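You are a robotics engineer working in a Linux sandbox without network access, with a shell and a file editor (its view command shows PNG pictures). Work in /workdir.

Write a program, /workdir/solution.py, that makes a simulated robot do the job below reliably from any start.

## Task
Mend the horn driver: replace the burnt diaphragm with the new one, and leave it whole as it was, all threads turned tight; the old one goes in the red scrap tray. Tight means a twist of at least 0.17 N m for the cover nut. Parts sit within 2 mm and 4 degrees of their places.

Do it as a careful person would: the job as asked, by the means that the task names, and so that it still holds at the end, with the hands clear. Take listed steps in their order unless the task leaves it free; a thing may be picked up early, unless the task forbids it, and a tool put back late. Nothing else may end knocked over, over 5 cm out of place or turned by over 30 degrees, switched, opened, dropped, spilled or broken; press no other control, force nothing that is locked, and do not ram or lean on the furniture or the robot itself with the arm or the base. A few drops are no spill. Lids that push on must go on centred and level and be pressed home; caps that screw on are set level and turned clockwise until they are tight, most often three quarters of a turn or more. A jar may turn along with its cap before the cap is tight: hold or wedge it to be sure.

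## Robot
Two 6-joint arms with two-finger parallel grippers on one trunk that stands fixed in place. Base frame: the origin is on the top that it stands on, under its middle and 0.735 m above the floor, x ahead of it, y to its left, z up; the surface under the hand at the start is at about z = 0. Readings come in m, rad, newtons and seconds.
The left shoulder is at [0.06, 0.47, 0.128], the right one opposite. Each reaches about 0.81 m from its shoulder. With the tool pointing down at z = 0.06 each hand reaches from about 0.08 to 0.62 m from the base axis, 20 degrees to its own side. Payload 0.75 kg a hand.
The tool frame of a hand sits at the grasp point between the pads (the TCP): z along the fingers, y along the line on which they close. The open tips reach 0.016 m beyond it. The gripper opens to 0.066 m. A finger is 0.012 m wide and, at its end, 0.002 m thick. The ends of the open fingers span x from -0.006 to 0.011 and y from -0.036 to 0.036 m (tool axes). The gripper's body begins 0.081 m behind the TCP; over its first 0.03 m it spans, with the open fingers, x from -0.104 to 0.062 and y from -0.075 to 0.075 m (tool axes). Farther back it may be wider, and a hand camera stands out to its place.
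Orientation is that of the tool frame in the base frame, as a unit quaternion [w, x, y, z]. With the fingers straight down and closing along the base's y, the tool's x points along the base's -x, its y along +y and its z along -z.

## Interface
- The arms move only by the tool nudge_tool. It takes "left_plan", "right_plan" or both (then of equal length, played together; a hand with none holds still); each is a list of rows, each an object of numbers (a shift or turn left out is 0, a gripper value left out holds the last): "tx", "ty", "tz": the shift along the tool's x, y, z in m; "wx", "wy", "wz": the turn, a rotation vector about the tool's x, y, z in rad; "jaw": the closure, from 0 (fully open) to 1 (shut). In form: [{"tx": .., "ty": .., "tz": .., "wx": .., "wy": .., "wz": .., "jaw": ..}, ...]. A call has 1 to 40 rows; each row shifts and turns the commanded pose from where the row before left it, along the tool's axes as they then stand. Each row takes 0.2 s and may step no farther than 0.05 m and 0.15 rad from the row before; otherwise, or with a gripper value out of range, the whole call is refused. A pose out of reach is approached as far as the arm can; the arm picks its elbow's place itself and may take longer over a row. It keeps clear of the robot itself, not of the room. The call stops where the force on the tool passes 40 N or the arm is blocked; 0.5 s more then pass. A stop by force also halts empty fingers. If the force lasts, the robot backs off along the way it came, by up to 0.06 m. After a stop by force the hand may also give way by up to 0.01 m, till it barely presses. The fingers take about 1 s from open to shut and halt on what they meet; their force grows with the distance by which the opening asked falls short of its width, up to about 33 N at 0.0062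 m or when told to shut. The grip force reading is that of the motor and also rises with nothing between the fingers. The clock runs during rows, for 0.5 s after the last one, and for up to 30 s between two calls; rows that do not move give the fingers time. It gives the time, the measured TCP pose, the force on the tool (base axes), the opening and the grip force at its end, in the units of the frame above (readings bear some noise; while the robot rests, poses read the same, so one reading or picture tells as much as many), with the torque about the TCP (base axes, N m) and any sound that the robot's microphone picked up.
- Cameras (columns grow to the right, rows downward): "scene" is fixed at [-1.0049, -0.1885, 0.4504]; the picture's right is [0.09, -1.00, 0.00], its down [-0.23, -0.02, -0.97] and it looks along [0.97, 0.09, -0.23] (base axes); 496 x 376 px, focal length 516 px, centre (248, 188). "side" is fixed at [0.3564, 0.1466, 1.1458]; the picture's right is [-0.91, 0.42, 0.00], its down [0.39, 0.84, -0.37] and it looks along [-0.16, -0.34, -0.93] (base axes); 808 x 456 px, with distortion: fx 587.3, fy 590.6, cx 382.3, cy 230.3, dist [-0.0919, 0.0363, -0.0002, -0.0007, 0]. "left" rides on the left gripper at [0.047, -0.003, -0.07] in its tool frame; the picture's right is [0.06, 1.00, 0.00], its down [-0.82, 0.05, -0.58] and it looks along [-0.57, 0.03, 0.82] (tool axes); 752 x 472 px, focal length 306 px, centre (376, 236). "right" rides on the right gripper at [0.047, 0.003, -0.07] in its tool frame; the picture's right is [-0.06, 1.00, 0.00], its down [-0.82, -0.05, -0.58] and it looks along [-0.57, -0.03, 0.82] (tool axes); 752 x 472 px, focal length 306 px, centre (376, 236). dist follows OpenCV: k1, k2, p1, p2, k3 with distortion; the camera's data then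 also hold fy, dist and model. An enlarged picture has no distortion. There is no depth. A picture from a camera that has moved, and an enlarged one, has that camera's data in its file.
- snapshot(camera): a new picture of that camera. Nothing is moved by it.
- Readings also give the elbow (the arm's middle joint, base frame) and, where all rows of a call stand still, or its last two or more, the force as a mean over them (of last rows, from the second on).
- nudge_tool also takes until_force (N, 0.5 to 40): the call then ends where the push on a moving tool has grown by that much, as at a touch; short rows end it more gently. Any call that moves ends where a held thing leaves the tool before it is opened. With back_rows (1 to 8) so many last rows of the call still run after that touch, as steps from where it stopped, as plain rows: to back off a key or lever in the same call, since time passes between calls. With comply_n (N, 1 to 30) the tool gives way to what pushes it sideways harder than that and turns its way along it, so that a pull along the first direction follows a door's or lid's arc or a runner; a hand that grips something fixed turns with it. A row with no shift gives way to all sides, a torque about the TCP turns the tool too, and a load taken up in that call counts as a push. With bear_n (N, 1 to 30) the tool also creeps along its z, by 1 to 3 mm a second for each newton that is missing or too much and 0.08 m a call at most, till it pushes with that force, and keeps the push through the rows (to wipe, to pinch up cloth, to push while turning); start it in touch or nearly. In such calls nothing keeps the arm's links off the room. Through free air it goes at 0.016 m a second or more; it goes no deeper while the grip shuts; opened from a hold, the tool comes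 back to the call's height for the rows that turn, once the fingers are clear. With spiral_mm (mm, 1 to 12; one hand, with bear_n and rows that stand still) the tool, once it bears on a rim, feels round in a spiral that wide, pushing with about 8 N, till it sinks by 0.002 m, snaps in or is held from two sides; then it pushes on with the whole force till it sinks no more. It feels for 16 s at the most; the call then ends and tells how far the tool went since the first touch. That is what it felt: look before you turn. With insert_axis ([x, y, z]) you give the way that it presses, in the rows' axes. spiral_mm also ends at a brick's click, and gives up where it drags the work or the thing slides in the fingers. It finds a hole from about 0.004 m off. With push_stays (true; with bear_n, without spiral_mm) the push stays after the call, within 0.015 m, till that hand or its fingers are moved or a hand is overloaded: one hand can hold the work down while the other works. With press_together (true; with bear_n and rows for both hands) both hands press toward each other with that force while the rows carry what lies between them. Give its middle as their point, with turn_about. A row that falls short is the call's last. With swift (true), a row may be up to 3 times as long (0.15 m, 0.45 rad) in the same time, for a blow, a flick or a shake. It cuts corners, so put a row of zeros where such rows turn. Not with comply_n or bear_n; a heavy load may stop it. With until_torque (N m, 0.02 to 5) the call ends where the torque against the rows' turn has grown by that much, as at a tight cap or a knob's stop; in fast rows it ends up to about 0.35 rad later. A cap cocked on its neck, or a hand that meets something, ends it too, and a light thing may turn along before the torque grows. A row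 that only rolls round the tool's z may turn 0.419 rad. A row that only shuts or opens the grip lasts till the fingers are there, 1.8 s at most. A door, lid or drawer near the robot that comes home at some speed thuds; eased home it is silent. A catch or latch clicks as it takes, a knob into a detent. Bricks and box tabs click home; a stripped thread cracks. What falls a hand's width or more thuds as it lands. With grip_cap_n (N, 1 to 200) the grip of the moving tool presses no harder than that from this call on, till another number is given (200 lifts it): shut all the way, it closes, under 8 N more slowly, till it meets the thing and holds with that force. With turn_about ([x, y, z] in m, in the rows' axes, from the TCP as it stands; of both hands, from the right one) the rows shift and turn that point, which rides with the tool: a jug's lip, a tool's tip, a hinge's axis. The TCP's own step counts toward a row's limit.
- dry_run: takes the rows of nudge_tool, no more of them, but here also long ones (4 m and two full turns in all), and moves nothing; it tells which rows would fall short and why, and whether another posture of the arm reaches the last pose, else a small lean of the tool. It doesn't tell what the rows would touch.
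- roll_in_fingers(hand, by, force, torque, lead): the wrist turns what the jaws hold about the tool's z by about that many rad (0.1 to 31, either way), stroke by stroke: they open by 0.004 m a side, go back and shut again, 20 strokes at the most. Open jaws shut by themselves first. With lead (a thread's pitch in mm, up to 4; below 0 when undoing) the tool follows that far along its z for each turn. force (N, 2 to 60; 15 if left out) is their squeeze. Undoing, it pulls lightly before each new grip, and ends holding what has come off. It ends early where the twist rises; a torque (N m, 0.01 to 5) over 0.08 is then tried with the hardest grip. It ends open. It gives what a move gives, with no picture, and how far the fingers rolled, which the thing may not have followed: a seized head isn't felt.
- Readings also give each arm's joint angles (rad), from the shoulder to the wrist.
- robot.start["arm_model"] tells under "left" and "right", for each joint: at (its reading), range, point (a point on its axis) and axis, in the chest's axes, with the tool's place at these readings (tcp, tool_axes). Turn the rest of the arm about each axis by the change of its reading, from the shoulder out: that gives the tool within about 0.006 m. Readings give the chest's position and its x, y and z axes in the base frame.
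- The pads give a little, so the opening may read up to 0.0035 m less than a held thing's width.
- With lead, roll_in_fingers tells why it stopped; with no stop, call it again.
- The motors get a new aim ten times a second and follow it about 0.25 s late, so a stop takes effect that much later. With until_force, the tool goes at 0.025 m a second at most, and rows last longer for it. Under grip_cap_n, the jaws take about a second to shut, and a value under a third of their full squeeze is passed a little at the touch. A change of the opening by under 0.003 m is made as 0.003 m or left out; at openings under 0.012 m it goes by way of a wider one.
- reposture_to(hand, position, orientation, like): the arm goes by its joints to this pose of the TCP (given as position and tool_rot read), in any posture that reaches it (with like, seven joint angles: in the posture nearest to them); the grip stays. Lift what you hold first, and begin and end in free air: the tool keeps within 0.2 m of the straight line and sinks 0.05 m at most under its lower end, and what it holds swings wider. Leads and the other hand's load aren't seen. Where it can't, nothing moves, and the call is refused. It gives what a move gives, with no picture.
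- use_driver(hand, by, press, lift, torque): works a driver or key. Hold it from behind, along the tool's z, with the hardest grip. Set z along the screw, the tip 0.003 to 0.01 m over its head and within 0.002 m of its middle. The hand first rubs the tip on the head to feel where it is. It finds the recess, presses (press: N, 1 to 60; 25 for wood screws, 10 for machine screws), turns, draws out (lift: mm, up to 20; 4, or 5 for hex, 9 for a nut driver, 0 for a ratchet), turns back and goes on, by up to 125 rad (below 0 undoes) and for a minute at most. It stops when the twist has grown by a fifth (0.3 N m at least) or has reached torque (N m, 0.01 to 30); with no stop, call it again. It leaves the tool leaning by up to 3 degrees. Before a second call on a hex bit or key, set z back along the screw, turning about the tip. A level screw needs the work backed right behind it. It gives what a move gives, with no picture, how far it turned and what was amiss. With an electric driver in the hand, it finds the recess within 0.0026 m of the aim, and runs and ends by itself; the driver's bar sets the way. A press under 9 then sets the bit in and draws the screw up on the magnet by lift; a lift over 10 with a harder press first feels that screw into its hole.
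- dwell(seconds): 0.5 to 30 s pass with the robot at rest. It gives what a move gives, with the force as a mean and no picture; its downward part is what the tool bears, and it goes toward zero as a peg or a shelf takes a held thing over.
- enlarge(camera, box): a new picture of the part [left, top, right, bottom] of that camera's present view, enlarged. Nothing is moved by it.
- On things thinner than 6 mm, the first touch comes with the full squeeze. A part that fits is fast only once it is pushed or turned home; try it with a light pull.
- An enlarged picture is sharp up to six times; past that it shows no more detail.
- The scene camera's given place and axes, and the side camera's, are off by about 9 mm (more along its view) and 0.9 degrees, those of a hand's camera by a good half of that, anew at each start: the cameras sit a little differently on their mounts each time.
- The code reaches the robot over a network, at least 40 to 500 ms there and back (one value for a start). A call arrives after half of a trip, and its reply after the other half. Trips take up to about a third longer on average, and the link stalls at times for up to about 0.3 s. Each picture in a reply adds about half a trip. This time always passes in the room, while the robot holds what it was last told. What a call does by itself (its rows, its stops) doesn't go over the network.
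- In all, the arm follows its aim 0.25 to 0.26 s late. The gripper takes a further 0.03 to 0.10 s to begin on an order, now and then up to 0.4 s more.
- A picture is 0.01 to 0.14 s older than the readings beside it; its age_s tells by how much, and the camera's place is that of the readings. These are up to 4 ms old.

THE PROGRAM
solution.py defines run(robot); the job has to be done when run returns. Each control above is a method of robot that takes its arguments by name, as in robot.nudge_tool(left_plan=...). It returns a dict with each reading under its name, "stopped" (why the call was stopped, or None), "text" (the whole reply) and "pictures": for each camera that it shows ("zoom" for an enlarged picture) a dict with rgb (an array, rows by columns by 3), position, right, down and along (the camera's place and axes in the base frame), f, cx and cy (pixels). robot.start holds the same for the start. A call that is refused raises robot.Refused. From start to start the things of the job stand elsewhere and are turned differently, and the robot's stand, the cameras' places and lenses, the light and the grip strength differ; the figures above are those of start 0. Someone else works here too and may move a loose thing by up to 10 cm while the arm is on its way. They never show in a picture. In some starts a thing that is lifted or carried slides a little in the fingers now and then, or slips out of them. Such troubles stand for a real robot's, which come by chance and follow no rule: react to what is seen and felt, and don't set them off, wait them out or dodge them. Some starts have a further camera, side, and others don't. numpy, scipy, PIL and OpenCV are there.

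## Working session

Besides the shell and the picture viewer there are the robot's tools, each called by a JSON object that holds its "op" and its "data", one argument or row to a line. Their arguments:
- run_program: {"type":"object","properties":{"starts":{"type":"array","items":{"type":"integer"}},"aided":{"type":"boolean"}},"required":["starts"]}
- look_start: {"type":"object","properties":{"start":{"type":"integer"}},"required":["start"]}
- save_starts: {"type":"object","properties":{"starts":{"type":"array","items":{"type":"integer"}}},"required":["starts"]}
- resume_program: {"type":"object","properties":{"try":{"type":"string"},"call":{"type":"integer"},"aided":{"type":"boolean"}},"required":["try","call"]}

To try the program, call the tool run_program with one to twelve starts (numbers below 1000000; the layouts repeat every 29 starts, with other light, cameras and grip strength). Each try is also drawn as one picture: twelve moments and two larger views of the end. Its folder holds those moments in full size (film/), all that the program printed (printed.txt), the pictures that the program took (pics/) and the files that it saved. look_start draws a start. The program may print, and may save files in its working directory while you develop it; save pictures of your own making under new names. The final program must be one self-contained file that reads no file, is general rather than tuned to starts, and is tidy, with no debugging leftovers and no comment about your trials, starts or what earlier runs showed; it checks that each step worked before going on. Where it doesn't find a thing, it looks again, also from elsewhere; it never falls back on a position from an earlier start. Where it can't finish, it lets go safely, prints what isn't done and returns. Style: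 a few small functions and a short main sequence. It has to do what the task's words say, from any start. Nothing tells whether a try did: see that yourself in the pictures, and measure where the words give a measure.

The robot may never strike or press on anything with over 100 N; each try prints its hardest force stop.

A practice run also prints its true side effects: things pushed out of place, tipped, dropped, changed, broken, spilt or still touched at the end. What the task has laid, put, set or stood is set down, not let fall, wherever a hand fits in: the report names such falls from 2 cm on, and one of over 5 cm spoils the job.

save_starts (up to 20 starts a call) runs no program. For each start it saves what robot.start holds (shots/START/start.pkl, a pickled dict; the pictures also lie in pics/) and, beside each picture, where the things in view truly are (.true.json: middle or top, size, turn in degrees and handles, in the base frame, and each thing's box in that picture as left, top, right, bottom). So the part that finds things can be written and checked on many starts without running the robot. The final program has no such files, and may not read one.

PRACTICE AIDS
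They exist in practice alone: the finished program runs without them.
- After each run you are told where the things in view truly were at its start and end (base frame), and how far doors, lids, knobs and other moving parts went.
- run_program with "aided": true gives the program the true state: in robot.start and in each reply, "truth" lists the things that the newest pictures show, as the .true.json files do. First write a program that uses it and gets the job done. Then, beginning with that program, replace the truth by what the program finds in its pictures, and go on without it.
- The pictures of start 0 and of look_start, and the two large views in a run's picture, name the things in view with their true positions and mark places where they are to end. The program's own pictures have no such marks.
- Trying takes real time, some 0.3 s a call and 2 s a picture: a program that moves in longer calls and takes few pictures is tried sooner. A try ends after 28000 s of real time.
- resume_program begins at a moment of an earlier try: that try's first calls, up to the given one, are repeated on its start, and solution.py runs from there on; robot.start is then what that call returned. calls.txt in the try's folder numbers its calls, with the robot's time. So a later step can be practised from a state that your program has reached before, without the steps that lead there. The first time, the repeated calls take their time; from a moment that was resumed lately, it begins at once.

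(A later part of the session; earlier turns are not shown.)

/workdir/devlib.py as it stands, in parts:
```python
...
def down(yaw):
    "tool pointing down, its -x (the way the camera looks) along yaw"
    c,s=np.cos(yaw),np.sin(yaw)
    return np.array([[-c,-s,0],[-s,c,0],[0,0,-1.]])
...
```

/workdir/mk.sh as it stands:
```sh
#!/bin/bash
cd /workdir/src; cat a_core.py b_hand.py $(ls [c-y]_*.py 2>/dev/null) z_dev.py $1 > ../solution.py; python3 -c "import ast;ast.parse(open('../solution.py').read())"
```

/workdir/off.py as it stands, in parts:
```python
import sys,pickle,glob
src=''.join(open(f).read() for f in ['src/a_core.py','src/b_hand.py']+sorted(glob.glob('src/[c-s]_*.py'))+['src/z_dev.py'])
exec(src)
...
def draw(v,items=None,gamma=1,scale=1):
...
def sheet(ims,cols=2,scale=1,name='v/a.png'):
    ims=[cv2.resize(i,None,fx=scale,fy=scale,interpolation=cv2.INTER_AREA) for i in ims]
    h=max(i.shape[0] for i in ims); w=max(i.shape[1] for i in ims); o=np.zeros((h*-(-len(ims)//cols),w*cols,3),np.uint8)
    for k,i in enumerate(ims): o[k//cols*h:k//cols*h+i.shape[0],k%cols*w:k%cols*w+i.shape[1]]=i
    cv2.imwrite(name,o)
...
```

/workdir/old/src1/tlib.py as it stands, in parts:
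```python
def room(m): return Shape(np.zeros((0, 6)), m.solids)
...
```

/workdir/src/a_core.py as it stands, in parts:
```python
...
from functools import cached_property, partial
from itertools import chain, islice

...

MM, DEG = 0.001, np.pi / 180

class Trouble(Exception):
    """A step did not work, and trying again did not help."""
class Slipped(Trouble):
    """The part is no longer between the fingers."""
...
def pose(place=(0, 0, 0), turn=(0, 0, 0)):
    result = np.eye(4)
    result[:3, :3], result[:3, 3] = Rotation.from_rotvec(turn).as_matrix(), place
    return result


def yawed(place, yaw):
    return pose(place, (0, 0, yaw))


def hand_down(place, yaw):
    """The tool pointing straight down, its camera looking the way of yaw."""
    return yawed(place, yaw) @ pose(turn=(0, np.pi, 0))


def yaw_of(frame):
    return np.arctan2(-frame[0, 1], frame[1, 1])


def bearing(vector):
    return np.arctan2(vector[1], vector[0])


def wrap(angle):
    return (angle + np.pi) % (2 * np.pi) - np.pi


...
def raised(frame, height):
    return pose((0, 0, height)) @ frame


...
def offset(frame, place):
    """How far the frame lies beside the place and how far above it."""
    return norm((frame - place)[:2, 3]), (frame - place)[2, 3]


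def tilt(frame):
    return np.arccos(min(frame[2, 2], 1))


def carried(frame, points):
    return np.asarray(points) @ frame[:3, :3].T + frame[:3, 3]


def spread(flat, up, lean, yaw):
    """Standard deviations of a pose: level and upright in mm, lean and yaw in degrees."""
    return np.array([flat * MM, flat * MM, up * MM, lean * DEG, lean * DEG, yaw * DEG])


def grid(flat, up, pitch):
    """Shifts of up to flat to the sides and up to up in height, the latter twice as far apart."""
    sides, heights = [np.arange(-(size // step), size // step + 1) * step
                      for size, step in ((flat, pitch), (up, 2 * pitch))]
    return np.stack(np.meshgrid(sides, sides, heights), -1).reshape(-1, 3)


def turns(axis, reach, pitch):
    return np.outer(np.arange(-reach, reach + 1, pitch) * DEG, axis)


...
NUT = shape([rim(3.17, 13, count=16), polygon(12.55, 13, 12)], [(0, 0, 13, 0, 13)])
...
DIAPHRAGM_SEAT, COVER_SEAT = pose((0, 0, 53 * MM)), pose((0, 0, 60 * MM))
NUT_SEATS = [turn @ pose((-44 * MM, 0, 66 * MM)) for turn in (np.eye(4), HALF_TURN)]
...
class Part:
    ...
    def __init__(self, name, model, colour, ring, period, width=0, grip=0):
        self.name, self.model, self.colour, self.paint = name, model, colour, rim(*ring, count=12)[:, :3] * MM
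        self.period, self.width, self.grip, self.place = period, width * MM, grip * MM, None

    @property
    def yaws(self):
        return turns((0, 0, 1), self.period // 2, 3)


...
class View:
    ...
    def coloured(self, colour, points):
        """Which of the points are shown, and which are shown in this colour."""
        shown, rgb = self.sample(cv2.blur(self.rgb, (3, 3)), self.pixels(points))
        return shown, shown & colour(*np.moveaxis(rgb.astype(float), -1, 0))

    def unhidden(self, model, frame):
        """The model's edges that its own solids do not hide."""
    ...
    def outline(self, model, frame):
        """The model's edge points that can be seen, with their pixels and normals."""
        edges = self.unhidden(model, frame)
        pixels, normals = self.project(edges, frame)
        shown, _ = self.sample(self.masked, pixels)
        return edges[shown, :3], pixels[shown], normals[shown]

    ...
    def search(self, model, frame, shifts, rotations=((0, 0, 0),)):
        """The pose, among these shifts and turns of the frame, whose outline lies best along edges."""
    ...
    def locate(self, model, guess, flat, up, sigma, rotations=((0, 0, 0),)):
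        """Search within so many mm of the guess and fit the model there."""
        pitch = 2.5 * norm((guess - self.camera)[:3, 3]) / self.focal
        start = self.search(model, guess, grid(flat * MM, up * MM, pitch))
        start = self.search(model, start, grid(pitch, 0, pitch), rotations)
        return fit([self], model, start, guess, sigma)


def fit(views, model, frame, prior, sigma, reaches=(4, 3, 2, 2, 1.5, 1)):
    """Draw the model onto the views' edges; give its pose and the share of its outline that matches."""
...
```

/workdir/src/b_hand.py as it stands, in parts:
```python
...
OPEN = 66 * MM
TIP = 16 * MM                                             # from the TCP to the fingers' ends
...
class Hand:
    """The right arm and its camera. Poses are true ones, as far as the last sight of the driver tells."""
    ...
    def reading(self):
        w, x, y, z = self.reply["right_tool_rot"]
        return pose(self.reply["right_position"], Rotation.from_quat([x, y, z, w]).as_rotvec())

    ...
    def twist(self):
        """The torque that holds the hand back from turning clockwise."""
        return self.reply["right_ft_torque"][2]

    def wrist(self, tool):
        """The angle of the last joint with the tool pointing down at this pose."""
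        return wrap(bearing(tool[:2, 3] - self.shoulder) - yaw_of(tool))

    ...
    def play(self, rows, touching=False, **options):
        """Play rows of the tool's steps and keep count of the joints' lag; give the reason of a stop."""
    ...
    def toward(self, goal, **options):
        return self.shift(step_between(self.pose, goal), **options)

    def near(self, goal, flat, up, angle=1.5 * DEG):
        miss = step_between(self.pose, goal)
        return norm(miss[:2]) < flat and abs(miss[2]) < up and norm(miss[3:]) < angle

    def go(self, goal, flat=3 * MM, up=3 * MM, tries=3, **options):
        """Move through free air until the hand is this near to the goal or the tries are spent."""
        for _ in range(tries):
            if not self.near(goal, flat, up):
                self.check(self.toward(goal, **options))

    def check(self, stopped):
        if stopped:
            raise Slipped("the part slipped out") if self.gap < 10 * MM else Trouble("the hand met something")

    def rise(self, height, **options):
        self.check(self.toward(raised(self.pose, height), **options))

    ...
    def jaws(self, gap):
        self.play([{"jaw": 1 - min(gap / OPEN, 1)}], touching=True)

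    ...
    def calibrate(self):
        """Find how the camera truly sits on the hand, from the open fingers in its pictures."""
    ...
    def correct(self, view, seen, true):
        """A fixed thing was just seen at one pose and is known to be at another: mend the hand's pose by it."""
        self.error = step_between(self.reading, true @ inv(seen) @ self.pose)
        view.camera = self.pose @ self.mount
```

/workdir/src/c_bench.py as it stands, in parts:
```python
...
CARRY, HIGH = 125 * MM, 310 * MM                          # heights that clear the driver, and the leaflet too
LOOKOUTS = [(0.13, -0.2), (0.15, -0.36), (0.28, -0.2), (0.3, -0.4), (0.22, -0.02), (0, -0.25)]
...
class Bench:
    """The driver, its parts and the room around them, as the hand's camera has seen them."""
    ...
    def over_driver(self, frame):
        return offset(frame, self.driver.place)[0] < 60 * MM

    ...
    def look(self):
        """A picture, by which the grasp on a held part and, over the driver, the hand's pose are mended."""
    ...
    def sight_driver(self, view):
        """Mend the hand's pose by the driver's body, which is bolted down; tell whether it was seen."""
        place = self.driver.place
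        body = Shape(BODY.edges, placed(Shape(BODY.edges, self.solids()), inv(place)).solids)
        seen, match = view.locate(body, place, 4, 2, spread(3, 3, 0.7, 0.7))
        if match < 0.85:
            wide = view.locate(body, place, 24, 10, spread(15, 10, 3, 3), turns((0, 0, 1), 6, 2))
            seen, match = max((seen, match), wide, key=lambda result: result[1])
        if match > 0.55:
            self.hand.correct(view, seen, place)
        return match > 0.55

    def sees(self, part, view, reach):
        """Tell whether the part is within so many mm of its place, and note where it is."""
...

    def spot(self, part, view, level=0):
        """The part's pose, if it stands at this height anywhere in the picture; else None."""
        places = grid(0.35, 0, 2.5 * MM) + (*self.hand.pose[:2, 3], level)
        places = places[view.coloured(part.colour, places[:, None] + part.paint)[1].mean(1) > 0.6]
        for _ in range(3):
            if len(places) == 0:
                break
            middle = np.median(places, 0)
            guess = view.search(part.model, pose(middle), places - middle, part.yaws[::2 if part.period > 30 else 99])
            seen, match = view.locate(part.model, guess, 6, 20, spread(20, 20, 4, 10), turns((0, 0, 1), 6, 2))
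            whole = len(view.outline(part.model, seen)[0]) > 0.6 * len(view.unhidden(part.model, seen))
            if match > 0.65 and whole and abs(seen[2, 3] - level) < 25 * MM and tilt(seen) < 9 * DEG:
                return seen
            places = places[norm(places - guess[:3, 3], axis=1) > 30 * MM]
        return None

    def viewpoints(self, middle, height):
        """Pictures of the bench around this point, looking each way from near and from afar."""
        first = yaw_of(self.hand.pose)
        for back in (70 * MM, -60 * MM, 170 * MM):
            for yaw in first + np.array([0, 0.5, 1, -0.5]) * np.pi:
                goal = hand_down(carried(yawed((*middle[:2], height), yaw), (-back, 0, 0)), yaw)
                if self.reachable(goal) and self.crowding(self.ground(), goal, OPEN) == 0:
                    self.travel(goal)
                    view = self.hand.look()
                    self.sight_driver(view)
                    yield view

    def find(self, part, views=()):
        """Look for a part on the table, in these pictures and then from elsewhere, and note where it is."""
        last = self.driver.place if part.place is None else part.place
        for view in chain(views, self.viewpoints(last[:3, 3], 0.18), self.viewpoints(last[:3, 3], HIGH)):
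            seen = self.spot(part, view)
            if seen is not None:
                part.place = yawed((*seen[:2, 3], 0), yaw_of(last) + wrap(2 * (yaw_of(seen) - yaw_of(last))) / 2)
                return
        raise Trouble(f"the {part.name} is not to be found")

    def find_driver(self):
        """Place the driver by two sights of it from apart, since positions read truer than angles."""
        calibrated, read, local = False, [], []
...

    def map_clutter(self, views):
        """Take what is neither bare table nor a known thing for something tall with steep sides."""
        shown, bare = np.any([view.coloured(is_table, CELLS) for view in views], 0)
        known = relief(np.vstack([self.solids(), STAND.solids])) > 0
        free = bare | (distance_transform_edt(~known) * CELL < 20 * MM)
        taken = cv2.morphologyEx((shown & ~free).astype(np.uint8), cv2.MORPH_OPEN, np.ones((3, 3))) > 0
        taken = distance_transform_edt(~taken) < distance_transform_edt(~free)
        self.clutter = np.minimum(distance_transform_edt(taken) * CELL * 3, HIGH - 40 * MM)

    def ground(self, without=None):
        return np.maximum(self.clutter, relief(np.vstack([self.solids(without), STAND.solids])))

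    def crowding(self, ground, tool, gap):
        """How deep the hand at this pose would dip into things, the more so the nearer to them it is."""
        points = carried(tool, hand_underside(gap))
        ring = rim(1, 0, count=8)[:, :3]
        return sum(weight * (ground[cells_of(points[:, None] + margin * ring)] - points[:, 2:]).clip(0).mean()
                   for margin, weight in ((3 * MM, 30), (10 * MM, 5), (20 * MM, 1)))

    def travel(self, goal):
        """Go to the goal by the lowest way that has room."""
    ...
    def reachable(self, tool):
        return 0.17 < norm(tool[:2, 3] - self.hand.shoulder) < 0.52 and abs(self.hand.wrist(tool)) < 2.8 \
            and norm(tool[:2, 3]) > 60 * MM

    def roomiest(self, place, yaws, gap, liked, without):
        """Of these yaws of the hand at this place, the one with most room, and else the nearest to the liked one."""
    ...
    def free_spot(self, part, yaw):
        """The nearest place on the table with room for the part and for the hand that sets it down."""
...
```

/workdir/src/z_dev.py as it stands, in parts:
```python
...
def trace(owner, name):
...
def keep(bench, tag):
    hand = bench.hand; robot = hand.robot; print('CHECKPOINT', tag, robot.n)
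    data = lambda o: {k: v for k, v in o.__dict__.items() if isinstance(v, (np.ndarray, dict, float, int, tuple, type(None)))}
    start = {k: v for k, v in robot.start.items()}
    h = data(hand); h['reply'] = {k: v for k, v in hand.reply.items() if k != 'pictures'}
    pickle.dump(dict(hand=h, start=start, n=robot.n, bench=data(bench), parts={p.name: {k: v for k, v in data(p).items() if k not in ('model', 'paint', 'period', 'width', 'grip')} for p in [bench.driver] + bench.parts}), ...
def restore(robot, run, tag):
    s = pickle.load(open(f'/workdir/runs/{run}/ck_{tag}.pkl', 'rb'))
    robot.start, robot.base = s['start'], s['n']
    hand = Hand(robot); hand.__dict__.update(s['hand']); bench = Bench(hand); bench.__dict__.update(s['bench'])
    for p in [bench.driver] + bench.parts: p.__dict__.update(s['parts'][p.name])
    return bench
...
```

View /workdir/v/a.png

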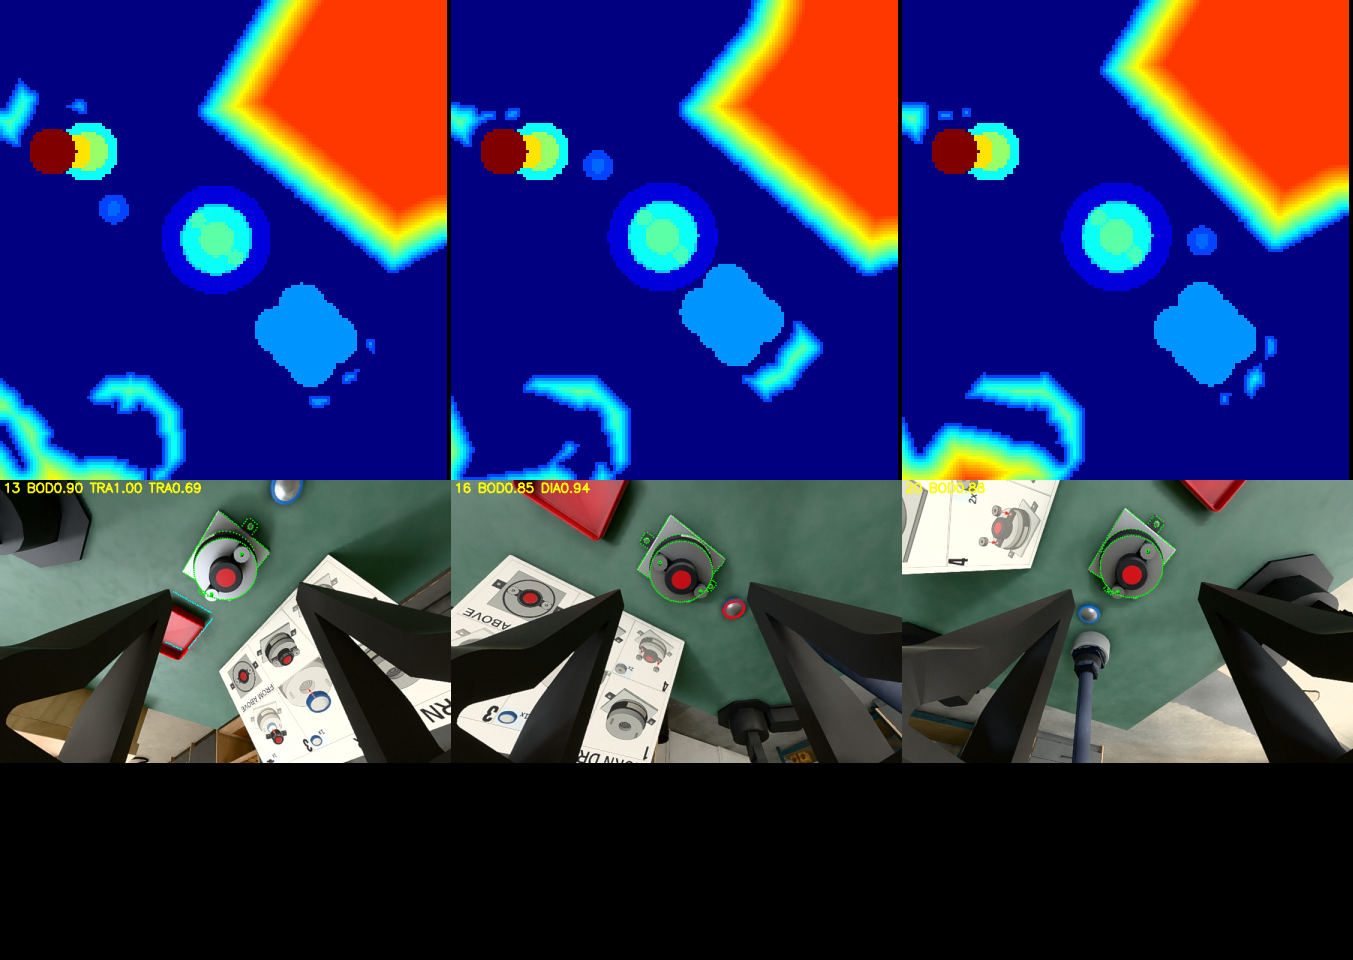

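```bash
cd /workdir && python3 - <<'EOF'
p='src/c_bench.py'; s=open(p).read()
a=s.index('    def spot(self, part, view, level=0):'); b=s.index('    def map_clutter(self, views):')
s=s[:a]+'''    def spot(self, part, view, level=0):
        """The part's pose, if it stands at this height anywhere in the picture; else None."""
        places = grid(0.35, 0, 2.5 * MM) + (*self.hand.pose[:2, 3], level)
        places = places[view.coloured(part.colour, places[:, None] + part.paint)[1].mean(1) > 0.6]
        for _ in range(3):
            if len(places) == 0:
                break
            guess = view.search(part.model, pose(places[0]), places - places[0], turns(UP, part.period // 2, 6))
            seen, match = view.locate(part.model, guess, 6, 20, spread(20, 20, 4, 10), turns(UP, 6, 2))
            shown = len(view.outline(part.model, seen)[0]) / len(view.unhidden(part.model, seen))
            if match > 0.75 and match * shown > 0.55 and abs(seen[2, 3] - level) < 25 * MM and tilt(seen) < 9 * DEG:
                return seen
            places = places[norm(places - guess[:3, 3], axis=1) > 30 * MM]
        return None

    def viewpoints(self, middle, height, back):
        """Pictures of the bench around this pose, looking each way from so far back."""
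        for yaw in yaw_of(self.hand.pose) + np.arange(6) * 60 * DEG:
            goal = hand_down(carried(yawed((*middle[:2, 3], height), yaw), (-back, 0, 0)), yaw)
            if self.reachable(goal) and self.crowding(self.ground(), goal, OPEN) == 0:
                self.travel(goal)
                view = self.hand.look()
                self.sight_driver(view)
                yield view

    def find(self, part, views=()):
        """Look for a part on the table, in these pictures and then from elsewhere, and note where it is."""
        last = self.driver.place if part.place is None else part.place
        rounds = [self.viewpoints(last, *ring) for ring in ((0.18, 0.07), (HIGH, 0.07), (HIGH, -0.08))]
        for view in chain(views, *rounds):
            seen = self.spot(part, view)
            if seen is not None:
                part.place = yawed((*seen[:2, 3], 0), yaw_of(last) + wrap(2 * (yaw_of(seen) - yaw_of(last))) / 2)
                return
        raise Trouble(f"the {part.name} is not to be found")

    def find_driver(self):
        calibrated = False
        self.hand.jaws(OPEN)
        for lookout in LOOKOUTS:
            self.hand.travel(hand_down((*lookout, HIGH), 0), HIGH)
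            calibrated = calibrated or self.hand.calibrate()
            view = self.hand.look()
            seen = self.spot(self.driver, view) if calibrated else None
            if seen is not None:
                self.driver.place = yawed((*seen[:2, 3], 0), yaw_of(seen))
                return self.hand.correct(view, seen, self.driver.place)
        raise Trouble("the driver is not to be found")

    def square_up(self):
        """Place the driver by two sights of it from apart, since positions read truer than angles."""
        place, read, local = self.driver.place, [], []
        yaw = bearing(place[:2, 3] - self.hand.shoulder)
        for back in (180 * MM, 30 * MM):
            self.hand.travel(hand_down(carried(yawed((*place[:2, 3], HIGH), yaw), (-back, 0, 0)), yaw), HIGH)
            view = self.hand.look()
            if not self.sight_driver(view):
                raise Trouble("the driver is not to be seen again")
            read.append(self.hand.reading[:3, 3])
            local.append(carried(inv(place), self.hand.pose[:3, 3]))
        yaw = bearing(read[1] - read[0]) - bearing(local[1] - local[0])
        self.driver.place = yawed((*carried(yawed(read[1], yaw), -local[1])[:2], 0), yaw)
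        self.hand.correct(view, place, self.driver.place)

    def survey(self):
        """Find the driver, the new diaphragm and the tray, and map whatever else stands on the table."""
        self.find_driver()
        self.square_up()
        for part, seat in zip((self.old, self.cover, *self.nuts), (DIAPHRAGM_SEAT, COVER_SEAT, *NUT_SEATS)):
            part.place = self.seat(seat)
        views = list(self.viewpoints(self.driver.place, HIGH, 70 * MM))
        self.map_clutter(views)
        for part in (self.new, self.tray):
            self.find(part, views)
        self.map_clutter(views)

'''+s[b:]
s=s.replace("turns((0, 0, 1), 6, 2)","turns(UP, 6, 2)")
open(p,'w').write(s)
p='src/a_core.py'; s=open(p).read()
s=s.replace("MM, DEG = 0.001, np.pi / 180","MM, DEG, UP = 0.001, np.pi / 180, (0, 0, 1)").replace("turns((0, 0, 1), self.period // 2, 3)","turns(UP, self.period // 2, 3)").replace("from itertools import chain, islice","from itertools import chain")
open(p,'w').write(s)
EOF
cat > src/d_job.py <<'EOF'


# ---------------------------------------------------------------- taking and setting down

def opening(part):
    return min(part.width + 12 * MM, OPEN)


def grip_pose(part, yaw, height=0):
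    return hand_down(part.place[:3, 3] + (0, 0, height + part.grip + TIP), yaw)


def grip_yaw(bench, part):
    """On the driver the fingers close across the line of the studs; elsewhere wherever they have most room."""
    if bench.over_driver(part.place):
        yaws = yaw_of(bench.driver.place) + np.array([0, np.pi])
    else:
        yaws = yaw_of(part.place) + np.arange(0, 360, part.period or 15) * DEG
    return bench.roomiest(grip_pose(part, 0)[:3, 3], yaws, opening(part), yaw_of(bench.hand.pose), part)


def reach_for(bench, part):
    """Put the open fingers around the part, sighting it on the way down and finding it anew if it has gone."""
    hand = bench.hand
    hand.jaws(opening(part))
    for _ in range(5):
        yaw = grip_yaw(bench, part)
        bench.travel(grip_pose(part, yaw, 40 * MM))
        for height, reach in ((18 * MM, 15), (0, 5), (0, 4)):
            view = bench.look()
            if not bench.sees(part, view, reach):
                break
            hand.go(grip_pose(part, yaw, height), 1 * MM, 1 * MM, pace=6 * MM)
        else:
            return
        hand.go(grip_pose(part, yaw, 60 * MM))
        bench.find(part, [bench.look()])
    raise Trouble(f"the {part.name} cannot be reached")


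def grip(bench, part):
    hand = bench.hand
    hand.jaws(0)
    if abs(hand.gap - part.width) > 4 * MM:
        raise Slipped(f"the {part.name} is not between the fingers")
    bench.held, bench.grasp = part, inv(hand.pose) @ part.place


def take(bench, part):
    reach_for(bench, part)
    grip(bench, part)
    bench.hand.rise(20 * MM, pace=4 * MM)
    bench.look()


def holding(bench, place, yaw):
    """The hand's pose, at this yaw, that holds its part level at this place."""
    tool = place @ inv(bench.grasp)
    return yawed(place[:3, 3], yaw - yaw_of(tool)) @ pose(-place[:3, 3]) @ tool


def release(bench, gap):
    part, bench.held = bench.held, None
    part.place = bench.hand.pose @ bench.grasp
    bench.hand.jaws(gap)


def set_down(bench, spot):
    """Stand the held part on this point below the hand, and see that it stays."""
    hand, part = bench.hand, bench.held
    goal = holding(bench, pose(spot), yaw_of(hand.pose))
    hand.go(raised(goal, 8 * MM), pace=10 * MM)
    bench.look()
    hand.toward(raised(holding(bench, pose(spot), yaw_of(goal)), -1.5 * MM), pace=2 * MM, touching=True)
    release(bench, opening(part))
    hand.rise(40 * MM, pace=8 * MM)
    if not bench.sees(part, bench.look(), 6):
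        raise Slipped(f"the {part.name} did not stay where it was put")


def park(bench):
    yaw = yaw_of(bench.hand.pose)
    spot = bench.free_spot(bench.held, yaw)
    bench.travel(holding(bench, pose(spot + (0, 0, 30 * MM)), yaw))
    set_down(bench, spot)


def scrap(bench):
    hand, tray = bench.hand, bench.tray
    for _ in range(4):
        yaws = yaw_of(tray.place) + np.array([0.5, -0.5]) * np.pi
        yaw = bench.roomiest(tray.place[:3, 3] + (0, 0, 30 * MM), yaws, OPEN, yaw_of(hand.pose), tray)
        bench.travel(holding(bench, raised(tray.place, 70 * MM), yaw))
        view = bench.look()
        if bench.sees(tray, view, 15):
            return set_down(bench, tray.place[:3, 3] + (0, 0, 4 * MM))
        bench.find(tray, [view])
    raise Trouble("the scrap tray cannot be reached")


def lower_onto(bench, place, lead_in, yaws):
    """Lower the held part onto its place on the driver, steering it by sight; lift it again if it lands beside."""
    hand = bench.hand
    yaw = bench.roomiest(raised(place, 25 * MM)[:3, 3], yaws, hand.gap, yaws[0], None)
    bench.travel(holding(bench, raised(place, lead_in + 14 * MM), yaw))
    for _ in range(8):
        bench.look()
        hand.check(hand.toward(holding(bench, raised(place, lead_in + 4 * MM), yaw), pace=2 * MM))
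        for depth in (1 * MM, 2 * MM, 2 * MM):
            bench.look()
            beside, above = offset(hand.pose @ bench.grasp, place)
            if above < 0.8 * MM and beside < 1.5 * MM:
                return
            if depth > 1 * MM and above > lead_in - 0.3 * MM:
                break
            hand.toward(holding(bench, raised(place, -depth), yaw), pace=2 * MM, touching=True)
        hand.rise(lead_in + 14 * MM - above, pace=4 * MM)
    raise Trouble(f"the {bench.held.name} does not go onto its seat")


def install(bench, seat, lead_in):
    """Seat the held part on the driver, let go and see that it sits."""
    part, place = bench.held, bench.seat(seat)
    yaws = yaw_of(place) + np.array([0, np.pi])
    if part.period:
        yaws += wrap(2 * (yaw_of(place @ inv(bench.grasp)) - yaws[0])) / 2
    lower_onto(bench, place, lead_in, yaws)
    release(bench, opening(part))
    bench.hand.rise(30 * MM, pace=6 * MM)
    if not (bench.sees(part, bench.look(), 6) and sits(part, place)):
        raise Slipped(f"the {part.name} does not sit on its seat")


def sits(part, place):
    beside, above = offset(part.place, place)
    return beside < 2 * MM and abs(above) < 1.5 * MM and tilt(part.place) < 4 * DEG


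# ---------------------------------------------------------------- the nuts

PITCH, THREAD = 1 * MM, 6 * MM                            # a nut rises so far in a turn, and until it is free
SWING, NUT_GAP = 30 * DEG, 33 * MM                        # the fingers' room beside the cover
TWIST = 0.26                                              # N m beyond the wrist's friction, well over the 0.17 asked


def stroke(way):
    """Rows that turn a nut by a sixth of a turn, clockwise for way 1, and bring the open fingers back."""
    turn = [{"wz": way * SWING / 1.5, "tz": way * PITCH / 18}] * 3
    return [{"jaw": 1}, *turn, {}, {"jaw": 1 - NUT_GAP / OPEN}] + [{"wz": -way * SWING / 1.5}] * 3


def nut_yaw(bench, place):
    yaws = yaw_of(place) + np.array([0, np.pi])
    return min(yaws, key=lambda yaw: max(abs(bench.hand.wrist(hand_down(place[:3, 3], yaw))) + SWING, 2.8))


def gauge(bench, nut, place):
    """How high the nut stands over its seat."""
    for _ in range(2):
        view = bench.look()
        if bench.sees(nut, view, 4) and offset(nut.place, place)[0] < 2 * MM:
            guess = yawed((*place[:2, 3], nut.place[2, 3]), yaw_of(nut.place))
            seen, _ = fit([view], NUT, guess, guess, spread(0.5, 5, 1, 10), (2, 1.5, 1))
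            nut.place = raised(place, offset(seen, place)[1])
            return offset(seen, place)[1]
    raise Slipped(f"the {nut.name} is not on its stud")


def straddle(bench, nut, yaw):
    goal = grip_pose(nut, yaw)
    if not bench.hand.near(goal, 2 * MM, 1.5 * MM, 3 * DEG):
        bench.hand.go(goal, 1 * MM, 1 * MM, pace=6 * MM)


def spin(bench, nut, place, way, goal):
    """Turn the nut stroke by stroke until it nears this height or stops; give the height that it has then."""
    height, yaw = gauge(bench, nut, place), nut_yaw(bench, place) + way * SWING
    while way * (height - goal) > PITCH / 6:
        count = min(4, int(way * (height - goal) / (PITCH / 6)))
        straddle(bench, nut, yaw)
        bench.hand.check(bench.hand.play(stroke(way) * count))
        before, height = height, gauge(bench, nut, place)
        if way * (before - height) < 0.3 * count * PITCH / 6 and count > 1:
            break
    return height


def unscrew(bench, nut, seat):
    """Undo the nut and lift it off its stud, still turning so that the thread cannot catch."""
    hand, place = bench.hand, bench.seat(seat)
    yaw = nut_yaw(bench, place) - SWING
    hand.jaws(NUT_GAP)
    bench.travel(grip_pose(nut, yaw, 50 * MM))
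    bench.look()
    hand.go(grip_pose(nut, yaw, 16 * MM), pace=6 * MM)
    bench.look()
    hand.go(grip_pose(nut, yaw), 1 * MM, 1 * MM, pace=6 * MM)
    nut.home = min(nut.home, gauge(bench, nut, place))
    if spin(bench, nut, place, -1, nut.home + THREAD + PITCH) < THREAD - PITCH / 2:
        raise Trouble(f"the {nut.name} does not come undone")
    straddle(bench, nut, yaw)
    grip(bench, nut)
    hand.check(hand.play([{"wz": -SWING / 3, "tz": -lift * MM} for lift in (0, 0, 0, 1, 2, 3)]))
    hand.rise(14 * MM, pace=4 * MM)
    bench.look()


def screw_on(bench, seat):
    """Set the held nut on its stud and run it down."""
    hand, nut, place = bench.hand, bench.held, bench.seat(seat)
    lower_onto(bench, raised(place, nut.home + THREAD), 2 * MM, [nut_yaw(bench, place) + SWING])
    hand.play([{"wz": SWING / 1.5}] * 3, touching=True)
    release(bench, NUT_GAP)
    if spin(bench, nut, place, 1, nut.home + 0.2 * MM) > nut.home + PITCH / 2:
        raise Trouble(f"the {nut.name} does not run down")
    tighten(bench, nut, place)
    hand.rise(40 * MM, pace=8 * MM)


def twists(hand, step, count):
    """Turn clockwise in small steps, and give the twist after each."""
    for _ in range(count):
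        hand.play([{"wz": step}], touching=True)
        yield hand.twist


def tighten(bench, nut, place):
    """Turn on by feel, in ever smaller steps, until the nut holds against the full twist."""
    hand, yaw = bench.hand, nut_yaw(bench, place)
    for _ in range(8):
        straddle(bench, nut, yaw + SWING + 4 * DEG)
        friction = np.mean(list(twists(hand, 1.5 * DEG, 5))[1:])
        hand.jaws(0)
        felt = [0, 0]
        while np.mean(felt[-2:]) < TWIST and wrap(yaw_of(hand.pose) - yaw) > 4 * DEG - SWING and len(felt) < 40:
            felt.append(next(twists(hand, (2 if felt[-1] > 0.07 else 5) * DEG, 1)) - friction)
        print('felt', round(friction, 3), np.array(felt))
        hand.jaws(NUT_GAP)
        height = gauge(bench, nut, place)
        if np.mean(felt[-2:]) >= TWIST and height < nut.home + 0.3 * MM:
            return
    raise Trouble(f"the {nut.name} does not get tight")


# ---------------------------------------------------------------- the job

def move(bench, part, fetch, deliver):
    """Fetch a part and deliver it; if it slips out on the way, find it and take it up again."""
    for _ in range(5):
        try:
            fetch(bench, part)
            return deliver(bench)
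        except Slipped as slip:
            print(f"{slip}; looking for it")
            recover(bench, part)
            fetch = take
    raise Trouble(f"the {part.name} keeps slipping")


def recover(bench, part):
    bench.held = None
    bench.hand.jaws(OPEN)
    bench.hand.rise(max(0.16 - bench.hand.pose[2, 3], 0))
    part.place = yawed((*bench.hand.pose[:2, 3], 0), yaw_of(part.place))
    bench.find(part, [bench.hand.look()])


def steps(bench):
    pairs = list(zip(bench.nuts, NUT_SEATS))
    moves = [(f"take off the {nut.name}", nut, partial(unscrew, seat=seat), park) for nut, seat in pairs]
    moves += [("take off the cover", bench.cover, take, park),
              ("scrap the burnt diaphragm", bench.old, take, scrap),
              ("fit the new diaphragm", bench.new, take, partial(install, seat=DIAPHRAGM_SEAT, lead_in=7 * MM)),
              ("put the cover on", bench.cover, take, partial(install, seat=COVER_SEAT, lead_in=14 * MM))]
    moves += [(f"tighten the {nut.name}", nut, take, partial(screw_on, seat=seat)) for nut, seat in pairs]
    return [("find the parts", bench.survey)] + [(name, partial(move, bench, *how)) for name, *how in moves]
EOF
python3 - <<'EOF'
p='/workdir/src/a_core.py'; s=open(p).read()
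s=s.replace("self.period, self.width, self.grip, self.place = period, width * MM, grip * MM, None","self.period, self.width, self.grip, self.place = period, width * MM, grip * MM, None\n        self.home = np.inf")
open(p,'w').write(s)
EOF
cat > src/t8.py <<'EOF'
RESUME = None
def main(robot):
    for n in ('find_driver', 'square_up', 'find', 'travel'): trace(Bench, n)
    for n in ('reach_for', 'grip', 'set_down', 'lower_onto', 'install', 'gauge', 'unscrew', 'tighten', 'release', 'recover'): trace(globals(), n)
    bench = restore(robot, RESUME[0], RESUME[1]) if RESUME else Bench(Hand(robot))
    for k, (name, step) in enumerate(steps(bench)):
        if RESUME and k <= RESUME[1]: continue
        print('=====', k, name); step(); keep(bench, k)
    print('ALL DONE')
EOF
./mk.sh t8.py
```

```text
(no output)
```

{"op": "run_program", "data": {
  "starts": [0,7],
  "aided": true
}}

```text
start 0: the program ran to its end; ended at 193 s after 66 calls; force stops 0; side effects: hd nut0 is still touched; picture: runs/015_start0/film.png
truly, at the start (base frame, m): new diaphragm middle [0.043, -0.093, 0.011], turned -90.0 degrees; back cover middle [0.216, -0.145, 0.073], turned -45.0 degrees; cover nut middle [0.185, -0.114, 0.072], turned -45.0 degrees; cover nut middle [0.247, -0.176, 0.072], turned -45.0 degrees; red scrap tray top [0.364, -0.308, 0.004], turned -45.0 degrees; red scrap tray middle [0.364, -0.308, 0.015], turned -45.0 degrees; leaflet middle [0.405, 0.004, 0.133], turned -39.0 degrees
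truly, at the end (base frame, m): new diaphragm middle [0.043, -0.093, 0.011], turned -90.0 degrees; back cover middle [0.216, -0.145, 0.073], turned -45.0 degrees; cover nut middle [0.184, -0.114, 0.078], turned -82.0 degrees; cover nut middle [0.247, -0.176, 0.072], turned -45.0 degrees; red scrap tray top [0.364, -0.308, 0.004], turned -45.0 degrees; leaflet middle [0.405, 0.004, 0.133], turned -39.0 degrees; red scrap tray middle [0.364, -0.308, 0.015], turned -45.0 degrees
 deg
    59 sight_driver BODY 4 0.77 [ 0.31 -0.03 -0.25] mm [ 0.02  0.06 -0.13] deg at [ 215.09 -146.94   -0.25]
    59 sight_driver BODY 24 0.78 [-0.01  0.3  -0.04] mm [ 0.28  0.27 -0.77] deg at [ 214.77 -146.61   -0.04]
    59 sees NUT 4 0.83 [0.31 0.05 0.21] mm [-0.03 -0.74 -8.88] deg at [ 184.16 -115.57   72.79]
59 gauge first nut -> 0.006895022959562722 t 176.4 [ 183.01 -116.5    92.71] yaw -74 F [-0.8, -1.8, -0.4] gap 0.0331 err [-0.89  1.3   0.51] mm [ 0.46 -1.48  3.72] deg
    61 sight_driver BODY 4 0.73 [ 0.26 -0.18  0.02] mm [-0.08 -0.11  0.19] deg at [ 215.04 -147.09    0.02]
    61 sight_driver BODY 24 0.71 [ 0.53 -0.23  0.08] mm [-0.12 -0.39  0.48] deg at [ 215.31 -147.14    0.08]
    61 sees NUT 4 0.88 [ 0.13 -0.02 -0.18] mm [-0.38 -0.77  8.13] deg at [ 183.98 -115.64   72.72]
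61 gauge first nut -> 0.006833032420690471 t 188.1 [ 183.03 -116.04   93.99] yaw -74 F [-0.3, -0.4, -1.0] gap 0.0331 err [-0.87  1.46  0.59] mm [ 0.54 -1.37  3.52] deg
65 grip first nut t 193.0 [ 183.73 -115.84   92.89] yaw -75 F [0.3, -0.8, 3.1] gap 0.0236 err [-0.87  1.46  0.59] mm [ 0.54 -1.37  3.52] deg
65 unscrew RAISED Refused('row 5 steps farther than a row can; nothing moved') t 193.0 [ 183.73 -115.84   92.89] yaw -75 F [0.3, -0.8, 3.1] gap 0.0236 err [-0.87  1.46  0.59] mm [ 0.54 -1.37  3.52] deg
Traceback (most recent call last):
  File "solution.py", line 1069, in run
    try: main(spy)
         ~~~~^^^^^
  File "solution.py", line 1079, in main
    print('=====', k, name); step(); keep(bench, k)
                             ~~~~^^
  File "solution.py", line 971, in move
    fetch(bench, part)
    ~~~~~^^^^^^^^^^^^^
  File "solution.py", line 1050, in g
    try: out = f(*a, **k)
               ~^^^^^^^^^
  File "solution.py", line 923, in unscrew
    hand.check(hand.play([{"wz": -SWING / 3, "tz": -lift * MM} for lift in (0, 0, 0, 1, 2, 3)]))
               ~~~~~~~~~^^^^^^^^^^^^^^^^^^^^^^^^^^^^^^^^^^^^^^^^^^^^^^^^^^^^^^^^^^^^^^^^^^^^^^^
  File "solution.py", line 413, in play
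    self.reply = self.robot.nudge_tool(right_plan=plan, **options)
                 ~~~~~~~~~~~~~~~~~~~~~^^^^^^^^^^^^^^^^^^^^^^^^^^^^
  File "solution.py", line 1007, in call
    r = getattr(s.robot, name)(**kw); s.log.append((name, kw, r))
Refused: row 5 steps farther than a row can; nothing moved

start 7: the program ran to its end; ended at 202 s after 70 calls; force stops 0; side effects: hd nut0 is still touched; picture: runs/015_start7/film.png
truly, at the start (base frame, m): new diaphragm middle [0.018, -0.1, 0.011], turned -148.0 degrees; back cover middle [0.145, -0.074, 0.073], turned -45.0 degrees; cover nut middle [0.114, -0.043, 0.072], turned -45.0 degrees; cover nut middle [0.176, -0.105, 0.072], turned -45.0 degrees; red scrap tray top [0.293, -0.237, 0.004], turned -45.0 degrees; red scrap tray middle [0.293, -0.237, 0.015], turned -45.0 degrees
truly, at the end (base frame, m): new diaphragm middle [0.018, -0.1, 0.011], turned -148.0 degrees; back cover middle [0.145, -0.074, 0.073], turned -45.0 degrees; cover nut middle [0.114, -0.043, 0.079], turned -8.0 degrees; cover nut middle [0.176, -0.105, 0.072], turned -45.0 degrees; red scrap tray top [0.293, -0.237, 0.004], turned -45.0 degrees; leaflet middle [0.377, -0.011, 0.133], turned -54.0 degrees; red scrap tray middle [0.293, -0.237, 0.015], turned -45.0 degrees
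deg at [114.36 -49.04  71.56]
62 gauge first nut -> 0.005608715033562764 t 166.0 [114.14 -49.62  90.32] yaw -76 F [0.3, -2.6, -0.7] gap 0.0331 err [ 1.44 -1.42 -3.68] mm [ 0.32 -3.95  3.63] deg
    64 sees NUT 4 0.88 [-0.18  0.14  0.76] mm [-0.18 -1.06 -2.98] deg at [114.25 -48.95  72.37]
64 gauge first nut -> 0.00634198039074646 t 177.2 [114.14 -49.63  90.88] yaw -76 F [-0.4, 2.0, 0.4] gap 0.0331 err [ 1.24 -1.33 -3.62] mm [ 0.4  -3.94  3.39] deg
    66 sees NUT 4 0.86 [-0.17 -0.07  0.24] mm [-0.09 -0.83 -8.85] deg at [114.26 -49.16  72.58]
66 gauge first nut -> 0.006637874220093251 t 188.9 [114.92 -49.78  91.5 ] yaw -76 F [-0.6, 0.3, -0.3] gap 0.0335 err [ 1.92 -1.48 -3.5 ] mm [ 0.34 -3.95  3.54] deg
    68 sees NUT 4 0.89 [-0.2  -0.1   0.02] mm [ -0.07  -1.05 -10.35] deg at [114.23 -49.19  72.66]
68 gauge first nut -> 0.006749619085610739 t 200.2 [115.34 -50.08  92.43] yaw -77 F [-0.2, -0.4, -0.6] gap 0.0328 err [ 1.64 -1.48 -3.57] mm [ 0.31 -4.02  3.43] deg
69 grip first nut t 201.8 [114.64 -50.68  92.53] yaw -77 F [0.1, -2.9, -0.8] gap 0.022 err [ 1.64 -1.48 -3.57] mm [ 0.31 -4.02  3.43] deg
69 unscrew RAISED Refused('row 5 steps farther than a row can; nothing moved') t 201.8 [114.64 -50.68  92.53] yaw -77 F [0.1, -2.9, -0.8] gap 0.022 err [ 1.64 -1.48 -3.57] mm [ 0.31 -4.02  3.43] deg
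Traceback (most recent call last):
  File "solution.py", line 1069, in run
    try: main(spy)
         ~~~~^^^^^
  File "solution.py", line 1079, in main
    print('=====', k, name); step(); keep(bench, k)
                             ~~~~^^
  File "solution.py", line 971, in move
    fetch(bench, part)
    ~~~~~^^^^^^^^^^^^^
  File "solution.py", line 1050, in g
    try: out = f(*a, **k)
               ~^^^^^^^^^
  File "solution.py", line 923, in unscrew
    hand.check(hand.play([{"wz": -SWING / 3, "tz": -lift * MM} for lift in (0, 0, 0, 1, 2, 3)]))
               ~~~~~~~~~^^^^^^^^^^^^^^^^^^^^^^^^^^^^^^^^^^^^^^^^^^^^^^^^^^^^^^^^^^^^^^^^^^^^^^^
  File "solution.py", line 413, in play
    self.reply = self.robot.nudge_tool(right_plan=plan, **options)
                 ~~~~~~~~~~~~~~~~~~~~~^^^^^^^^^^^^^^^^^^^^^^^^^^^^
  File "solution.py", line 1007, in call
    r = getattr(s.robot, name)(**kw); s.log.append((name, kw, r))
Refused: row 5 steps farther than a row can; nothing moved
```

```bash
cd /workdir; grep -v "sight_driver" runs/015_start0/printed.txt | cut -c1-210 | head -70; python3 - <<'EOF'
exec(open('off.py').read())
V=views('015_start0'); ks=sorted(V)
sheet([draw(V[k]) for k in ks[-14:][::3]][:4]+[draw(views('015_start7')[68]),draw(V[61])],2,scale=1)
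EOF
```

```text
===== 0 find the parts
    7 spot DRIVER 6 0.84 [ 0.73  1.29 -3.27] mm [-0.7   1.41 -0.26] deg at [ 208.23 -156.11   -3.27]
7 find_driver  t 5.5 [ 122.36 -203.67  308.29] yaw 0 F [0.9, 0.8, -3.7] gap 0.066 err [-7.64 -3.77  0.69] mm [ 0.7  -1.41  0.01] deg
13 square_up  t 20.2 [ 212.7  -175.9   310.63] yaw 68 F [-1.9, -4.4, -5.1] gap 0.066 err [ 0.    0.   -0.67] mm [ 0.62 -1.27  2.93] deg
14 travel  t 22.0 [ 188.8  -210.3   308.53] yaw 68 F [3.6, 5.0, 3.9] gap 0.066 err [ 0.    0.   -0.67] mm [ 0.62 -1.27  2.93] deg
17 travel  t 26.3 [ 258.14 -202.01  309.33] yaw 128 F [2.9, 4.9, 4.5] gap 0.066 err [ 0.04 -0.41 -1.37] mm [ 0.48 -1.15  2.86] deg
20 travel  t 30.3 [ 285.75 -137.16  307.34] yaw -172 F [4.4, 6.3, 4.6] gap 0.066 err [-1.95 -1.96 -0.46] mm [ 0.19 -1.4   2.8 ] deg
23 travel  t 38.8 [170.27 -91.66 310.28] yaw -52 F [-2.2, -7.0, -5.6] gap 0.066 err [-2.63 -2.46  0.68] mm [ 0.28 -1.76  3.01] deg
25 travel  t 42.0 [ 146.35 -155.87  311.23] yaw 7 F [1.7, 6.7, 3.2] gap 0.066 err [ 0.05 -2.77  0.73] mm [ 1.23 -1.18  2.8 ] deg
    15 spot DIAPHRAGM 6 0.91 [ 0.22  1.3  -0.36] mm [1.56 0.33 0.03] deg at [ 42.63 -93.48  -0.36]
26 find new diaphragm t 42.0 [ 147.41 -152.28  310.3 ] yaw 8 F [1.7, 6.7, 3.2] gap 0.066 err [ 1.11  0.82 -0.2 ] mm [ 0.85 -1.17  2.98] deg
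    15 spot TRAY 6 1.0 [ 5.02 -1.96 -8.75] mm [-1.67 -0.1   1.96] deg at [ 367.43 -309.24   -8.75]
26 find scrap tray t 42.0 [ 147.41 -152.28  310.3 ] yaw 8 F [1.7, 6.7, 3.2] gap 0.066 err [ 1.11  0.82 -0.2 ] mm [ 0.85 -1.17  2.98] deg
CHECKPOINT 0 26
===== 1 take off the first nut
29 travel  t 49.9 [ 183.11 -116.88  135.7 ] yaw -76 F [-1.4, -4.9, -1.3] gap 0.033 err [ 1.11  0.82 -0.2 ] mm [ 0.85 -1.17  2.98] deg
    35 sees NUT 4 0.88 [0.59 0.55 0.89] mm [-0.43 -0.68 14.26] deg at [ 184.43 -115.08   66.89]
35 gauge first nut -> 0.0008225371983726082 t 55.8 [ 182.86 -114.58   85.3 ] yaw -75 F [-0.7, 2.1, 1.0] gap 0.033 err [-0.64  1.72  0.8 ] mm [ 0.79 -1.33  3.15] deg
    36 sees NUT 4 0.89 [0.6  0.47 0.01] mm [ -0.34  -0.78 -15.55] deg at [ 184.44 -115.15   66.83]
36 gauge first nut -> 0.0008109476750317174 t 55.8 [ 182.78 -114.64   85.26] yaw -75 F [-0.7, 2.1, 1.0] gap 0.033 err [-0.72  1.66  0.76] mm [ 0.79 -1.34  3.16] deg
    38 sees NUT 4 0.85 [0.52 0.63 0.79] mm [-0.17 -0.58  1.69] deg at [ 184.36 -115.     67.6 ]
38 gauge first nut -> 0.001423800460133448 t 68.1 [ 182.01 -115.25   85.8 ] yaw -75 F [0.5, 0.3, 0.1] gap 0.0325 err [-0.69  1.85  0.8 ] mm [ 0.79 -1.26  3.1 ] deg
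    40 sees NUT 4 0.89 [0.61 0.59 0.73] mm [-0.3  -0.84 16.24] deg at [ 184.45 -115.03   68.16]
40 gauge first nut -> 0.0020385409877538563 t 79.6 [ 182.49 -115.18   86.49] yaw -75 F [-0.1, 0.4, 0.3] gap 0.0334 err [-0.71  1.92  0.99] mm [ 0.81 -1.37  2.93] deg
    42 sees NUT 4 0.92 [0.56 0.31 0.28] mm [-0.53 -0.74 10.95] deg at [ 184.41 -115.31   68.32]
42 gauge first nut -> 0.002384260831874485 t 91.0 [ 182.67 -115.87   86.86] yaw -75 F [0.6, 0.1, -0.7] gap 0.0329 err [-0.53  1.43  0.36] mm [ 0.47 -1.24  3.47] deg
    44 sees NUT 4 0.9 [0.14 0.27 0.62] mm [-0.32 -0.84 -3.23] deg at [ 183.98 -115.35   69.  ]
44 gauge first nut -> 0.0029873186976478033 t 102.7 [ 181.92 -115.72   87.66] yaw -74 F [1.0, 1.7, 0.0] gap 0.0329 err [-0.68  1.58  0.46] mm [ 0.41 -1.68  3.68] deg
    46 sees NUT 4 0.82 [0.59 0.65 1.15] mm [-0.17 -0.69  3.45] deg at [ 184.43 -114.97   70.13]
46 gauge first nut -> 0.004019561480779116 t 114.8 [ 182.42 -115.44   89.21] yaw -75 F [0.8, -0.8, 0.7] gap 0.0334 err [-0.38  1.76  1.01] mm [ 0.81 -1.19  3.03] deg
    48 sees NUT 4 0.87 [0.7  0.31 0.38] mm [ -0.45  -0.88 -10.61] deg at [ 184.54 -115.32   70.4 ]
48 gauge first nut -> 0.004514062764290186 t 126.5 [ 181.62 -115.41   90.11] yaw -75 F [1.0, 0.8, -0.7] gap 0.0336 err [-0.48  1.79  0.91] mm [ 0.79 -1.12  3.1 ] deg
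    53 sees NUT 4 0.92 [0.71 0.42 0.45] mm [ -0.42  -0.52 -15.23] deg at [ 184.55 -115.21   70.97]
53 gauge first nut -> 0.0049980884972880835 t 141.7 [ 184.14 -115.82   90.94] yaw -75 F [-1.1, -0.5, 0.7] gap 0.0329 err [-0.26  1.98  0.74] mm [ 0.72 -1.09  3.11] deg
    55 sees NUT 4 0.84 [0.59 0.45 0.71] mm [-0.47 -0.53  1.59] deg at [ 184.43 -115.18   71.7 ]
55 gauge first nut -> 0.005724595180750844 t 153.1 [ 184.1  -116.17   91.43] yaw -75 F [0.5, -1.0, 0.9] gap 0.0329 err [-0.3   1.93  0.53] mm [ 0.56 -1.11  3.18] deg
    57 sees NUT 4 0.89 [0.58 0.63 0.95] mm [-0.11 -0.63 -5.06] deg at [ 184.42 -115.     72.68]
57 gauge first nut -> 0.006577498015217578 t 164.6 [ 183.96 -116.24   92.38] yaw -75 F [-0.7, 0.5, 0.3] gap 0.0334 err [-0.04  1.56  0.78] mm [ 0.75 -1.21  2.94] deg
    59 sees NUT 4 0.83 [0.31 0.05 0.21] mm [-0.03 -0.74 -8.88] deg at [ 184.16 -115.57   72.79]
59 gauge first nut -> 0.006895022959562722 t 176.4 [ 183.01 -116.5    92.71] yaw -74 F [-0.8, -1.8, -0.4] gap 0.0331 err [-0.89  1.3   0.51] mm [ 0.46 -1.48  3.72] deg
    61 sees NUT 4 0.88 [ 0.13 -0.02 -0.18] mm [-0.38 -0.77  8.13] deg at [ 183.98 -115.64   72.72]
61 gauge first nut -> 0.006833032420690471 t 188.1 [ 183.03 -116.04   93.99] yaw -74 F [-0.3, -0.4, -1.0] gap 0.0331 err [-0.87  1.46  0.59] mm [ 0.54 -1.37  3.52] deg
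65 grip first nut t 193.0 [ 183.73 -115.84   92.89] yaw -75 F [0.3, -0.8, 3.1] gap 0.0236 err [-0.87  1.46  0.59] mm [ 0.54 -1.37  3.52] deg
65 unscrew RAISED Refused('row 5 steps farther than a row can; nothing moved') t 193.0 [ 183.73 -115.84   92.89] yaw -75 F [0.3, -0.8, 3.1] gap 0.0236 err [-0.87  1.46  0.59] mm [ 0.54 -1.37  3.52] deg
Traceback (most recent call last):
  File "solution.py", line 1069, in run
    try: main(spy)
         ~~~~^^^^^
  File "solution.py", line 1079, in main
    print('=====', k, name); step(); keep(bench, k)
                             ~~~~^^
  File "solution.py", line 971, in move
    fetch(bench, part)
    ~~~~~^^^^^^^^^^^^^
  File "solution.py", line 1050, in g
    try: out = f(*a, **k)
               ~^^^^^^^^^
  File "solution.py", line 923, in unscrew
    hand.check(hand.play([{"wz": -SWING / 3, "tz": -lift * MM} for lift in (0, 0, 0, 1, 2, 3)]))
               ~~~~~~~~~^^^^^^^^^^^^^^^^^^^^^^^^^^^^^^^^^^^^^^^^^^^^^^^^^^^^^^^^^^^^^^^^^^^^^^^
  File "solution.py", line 413, in play
    self.reply = self.robot.nudge_tool(right_plan=plan, **options)
                 ~~~~~~~~~~~~~~~~~~~~~^^^^^^^^^^^^^^^^^^^^^^^^^^^^
  File "solution.py", line 1007, in call
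    r = getattr(s.robot, name)(**kw); s.log.append((name, kw, r))
```

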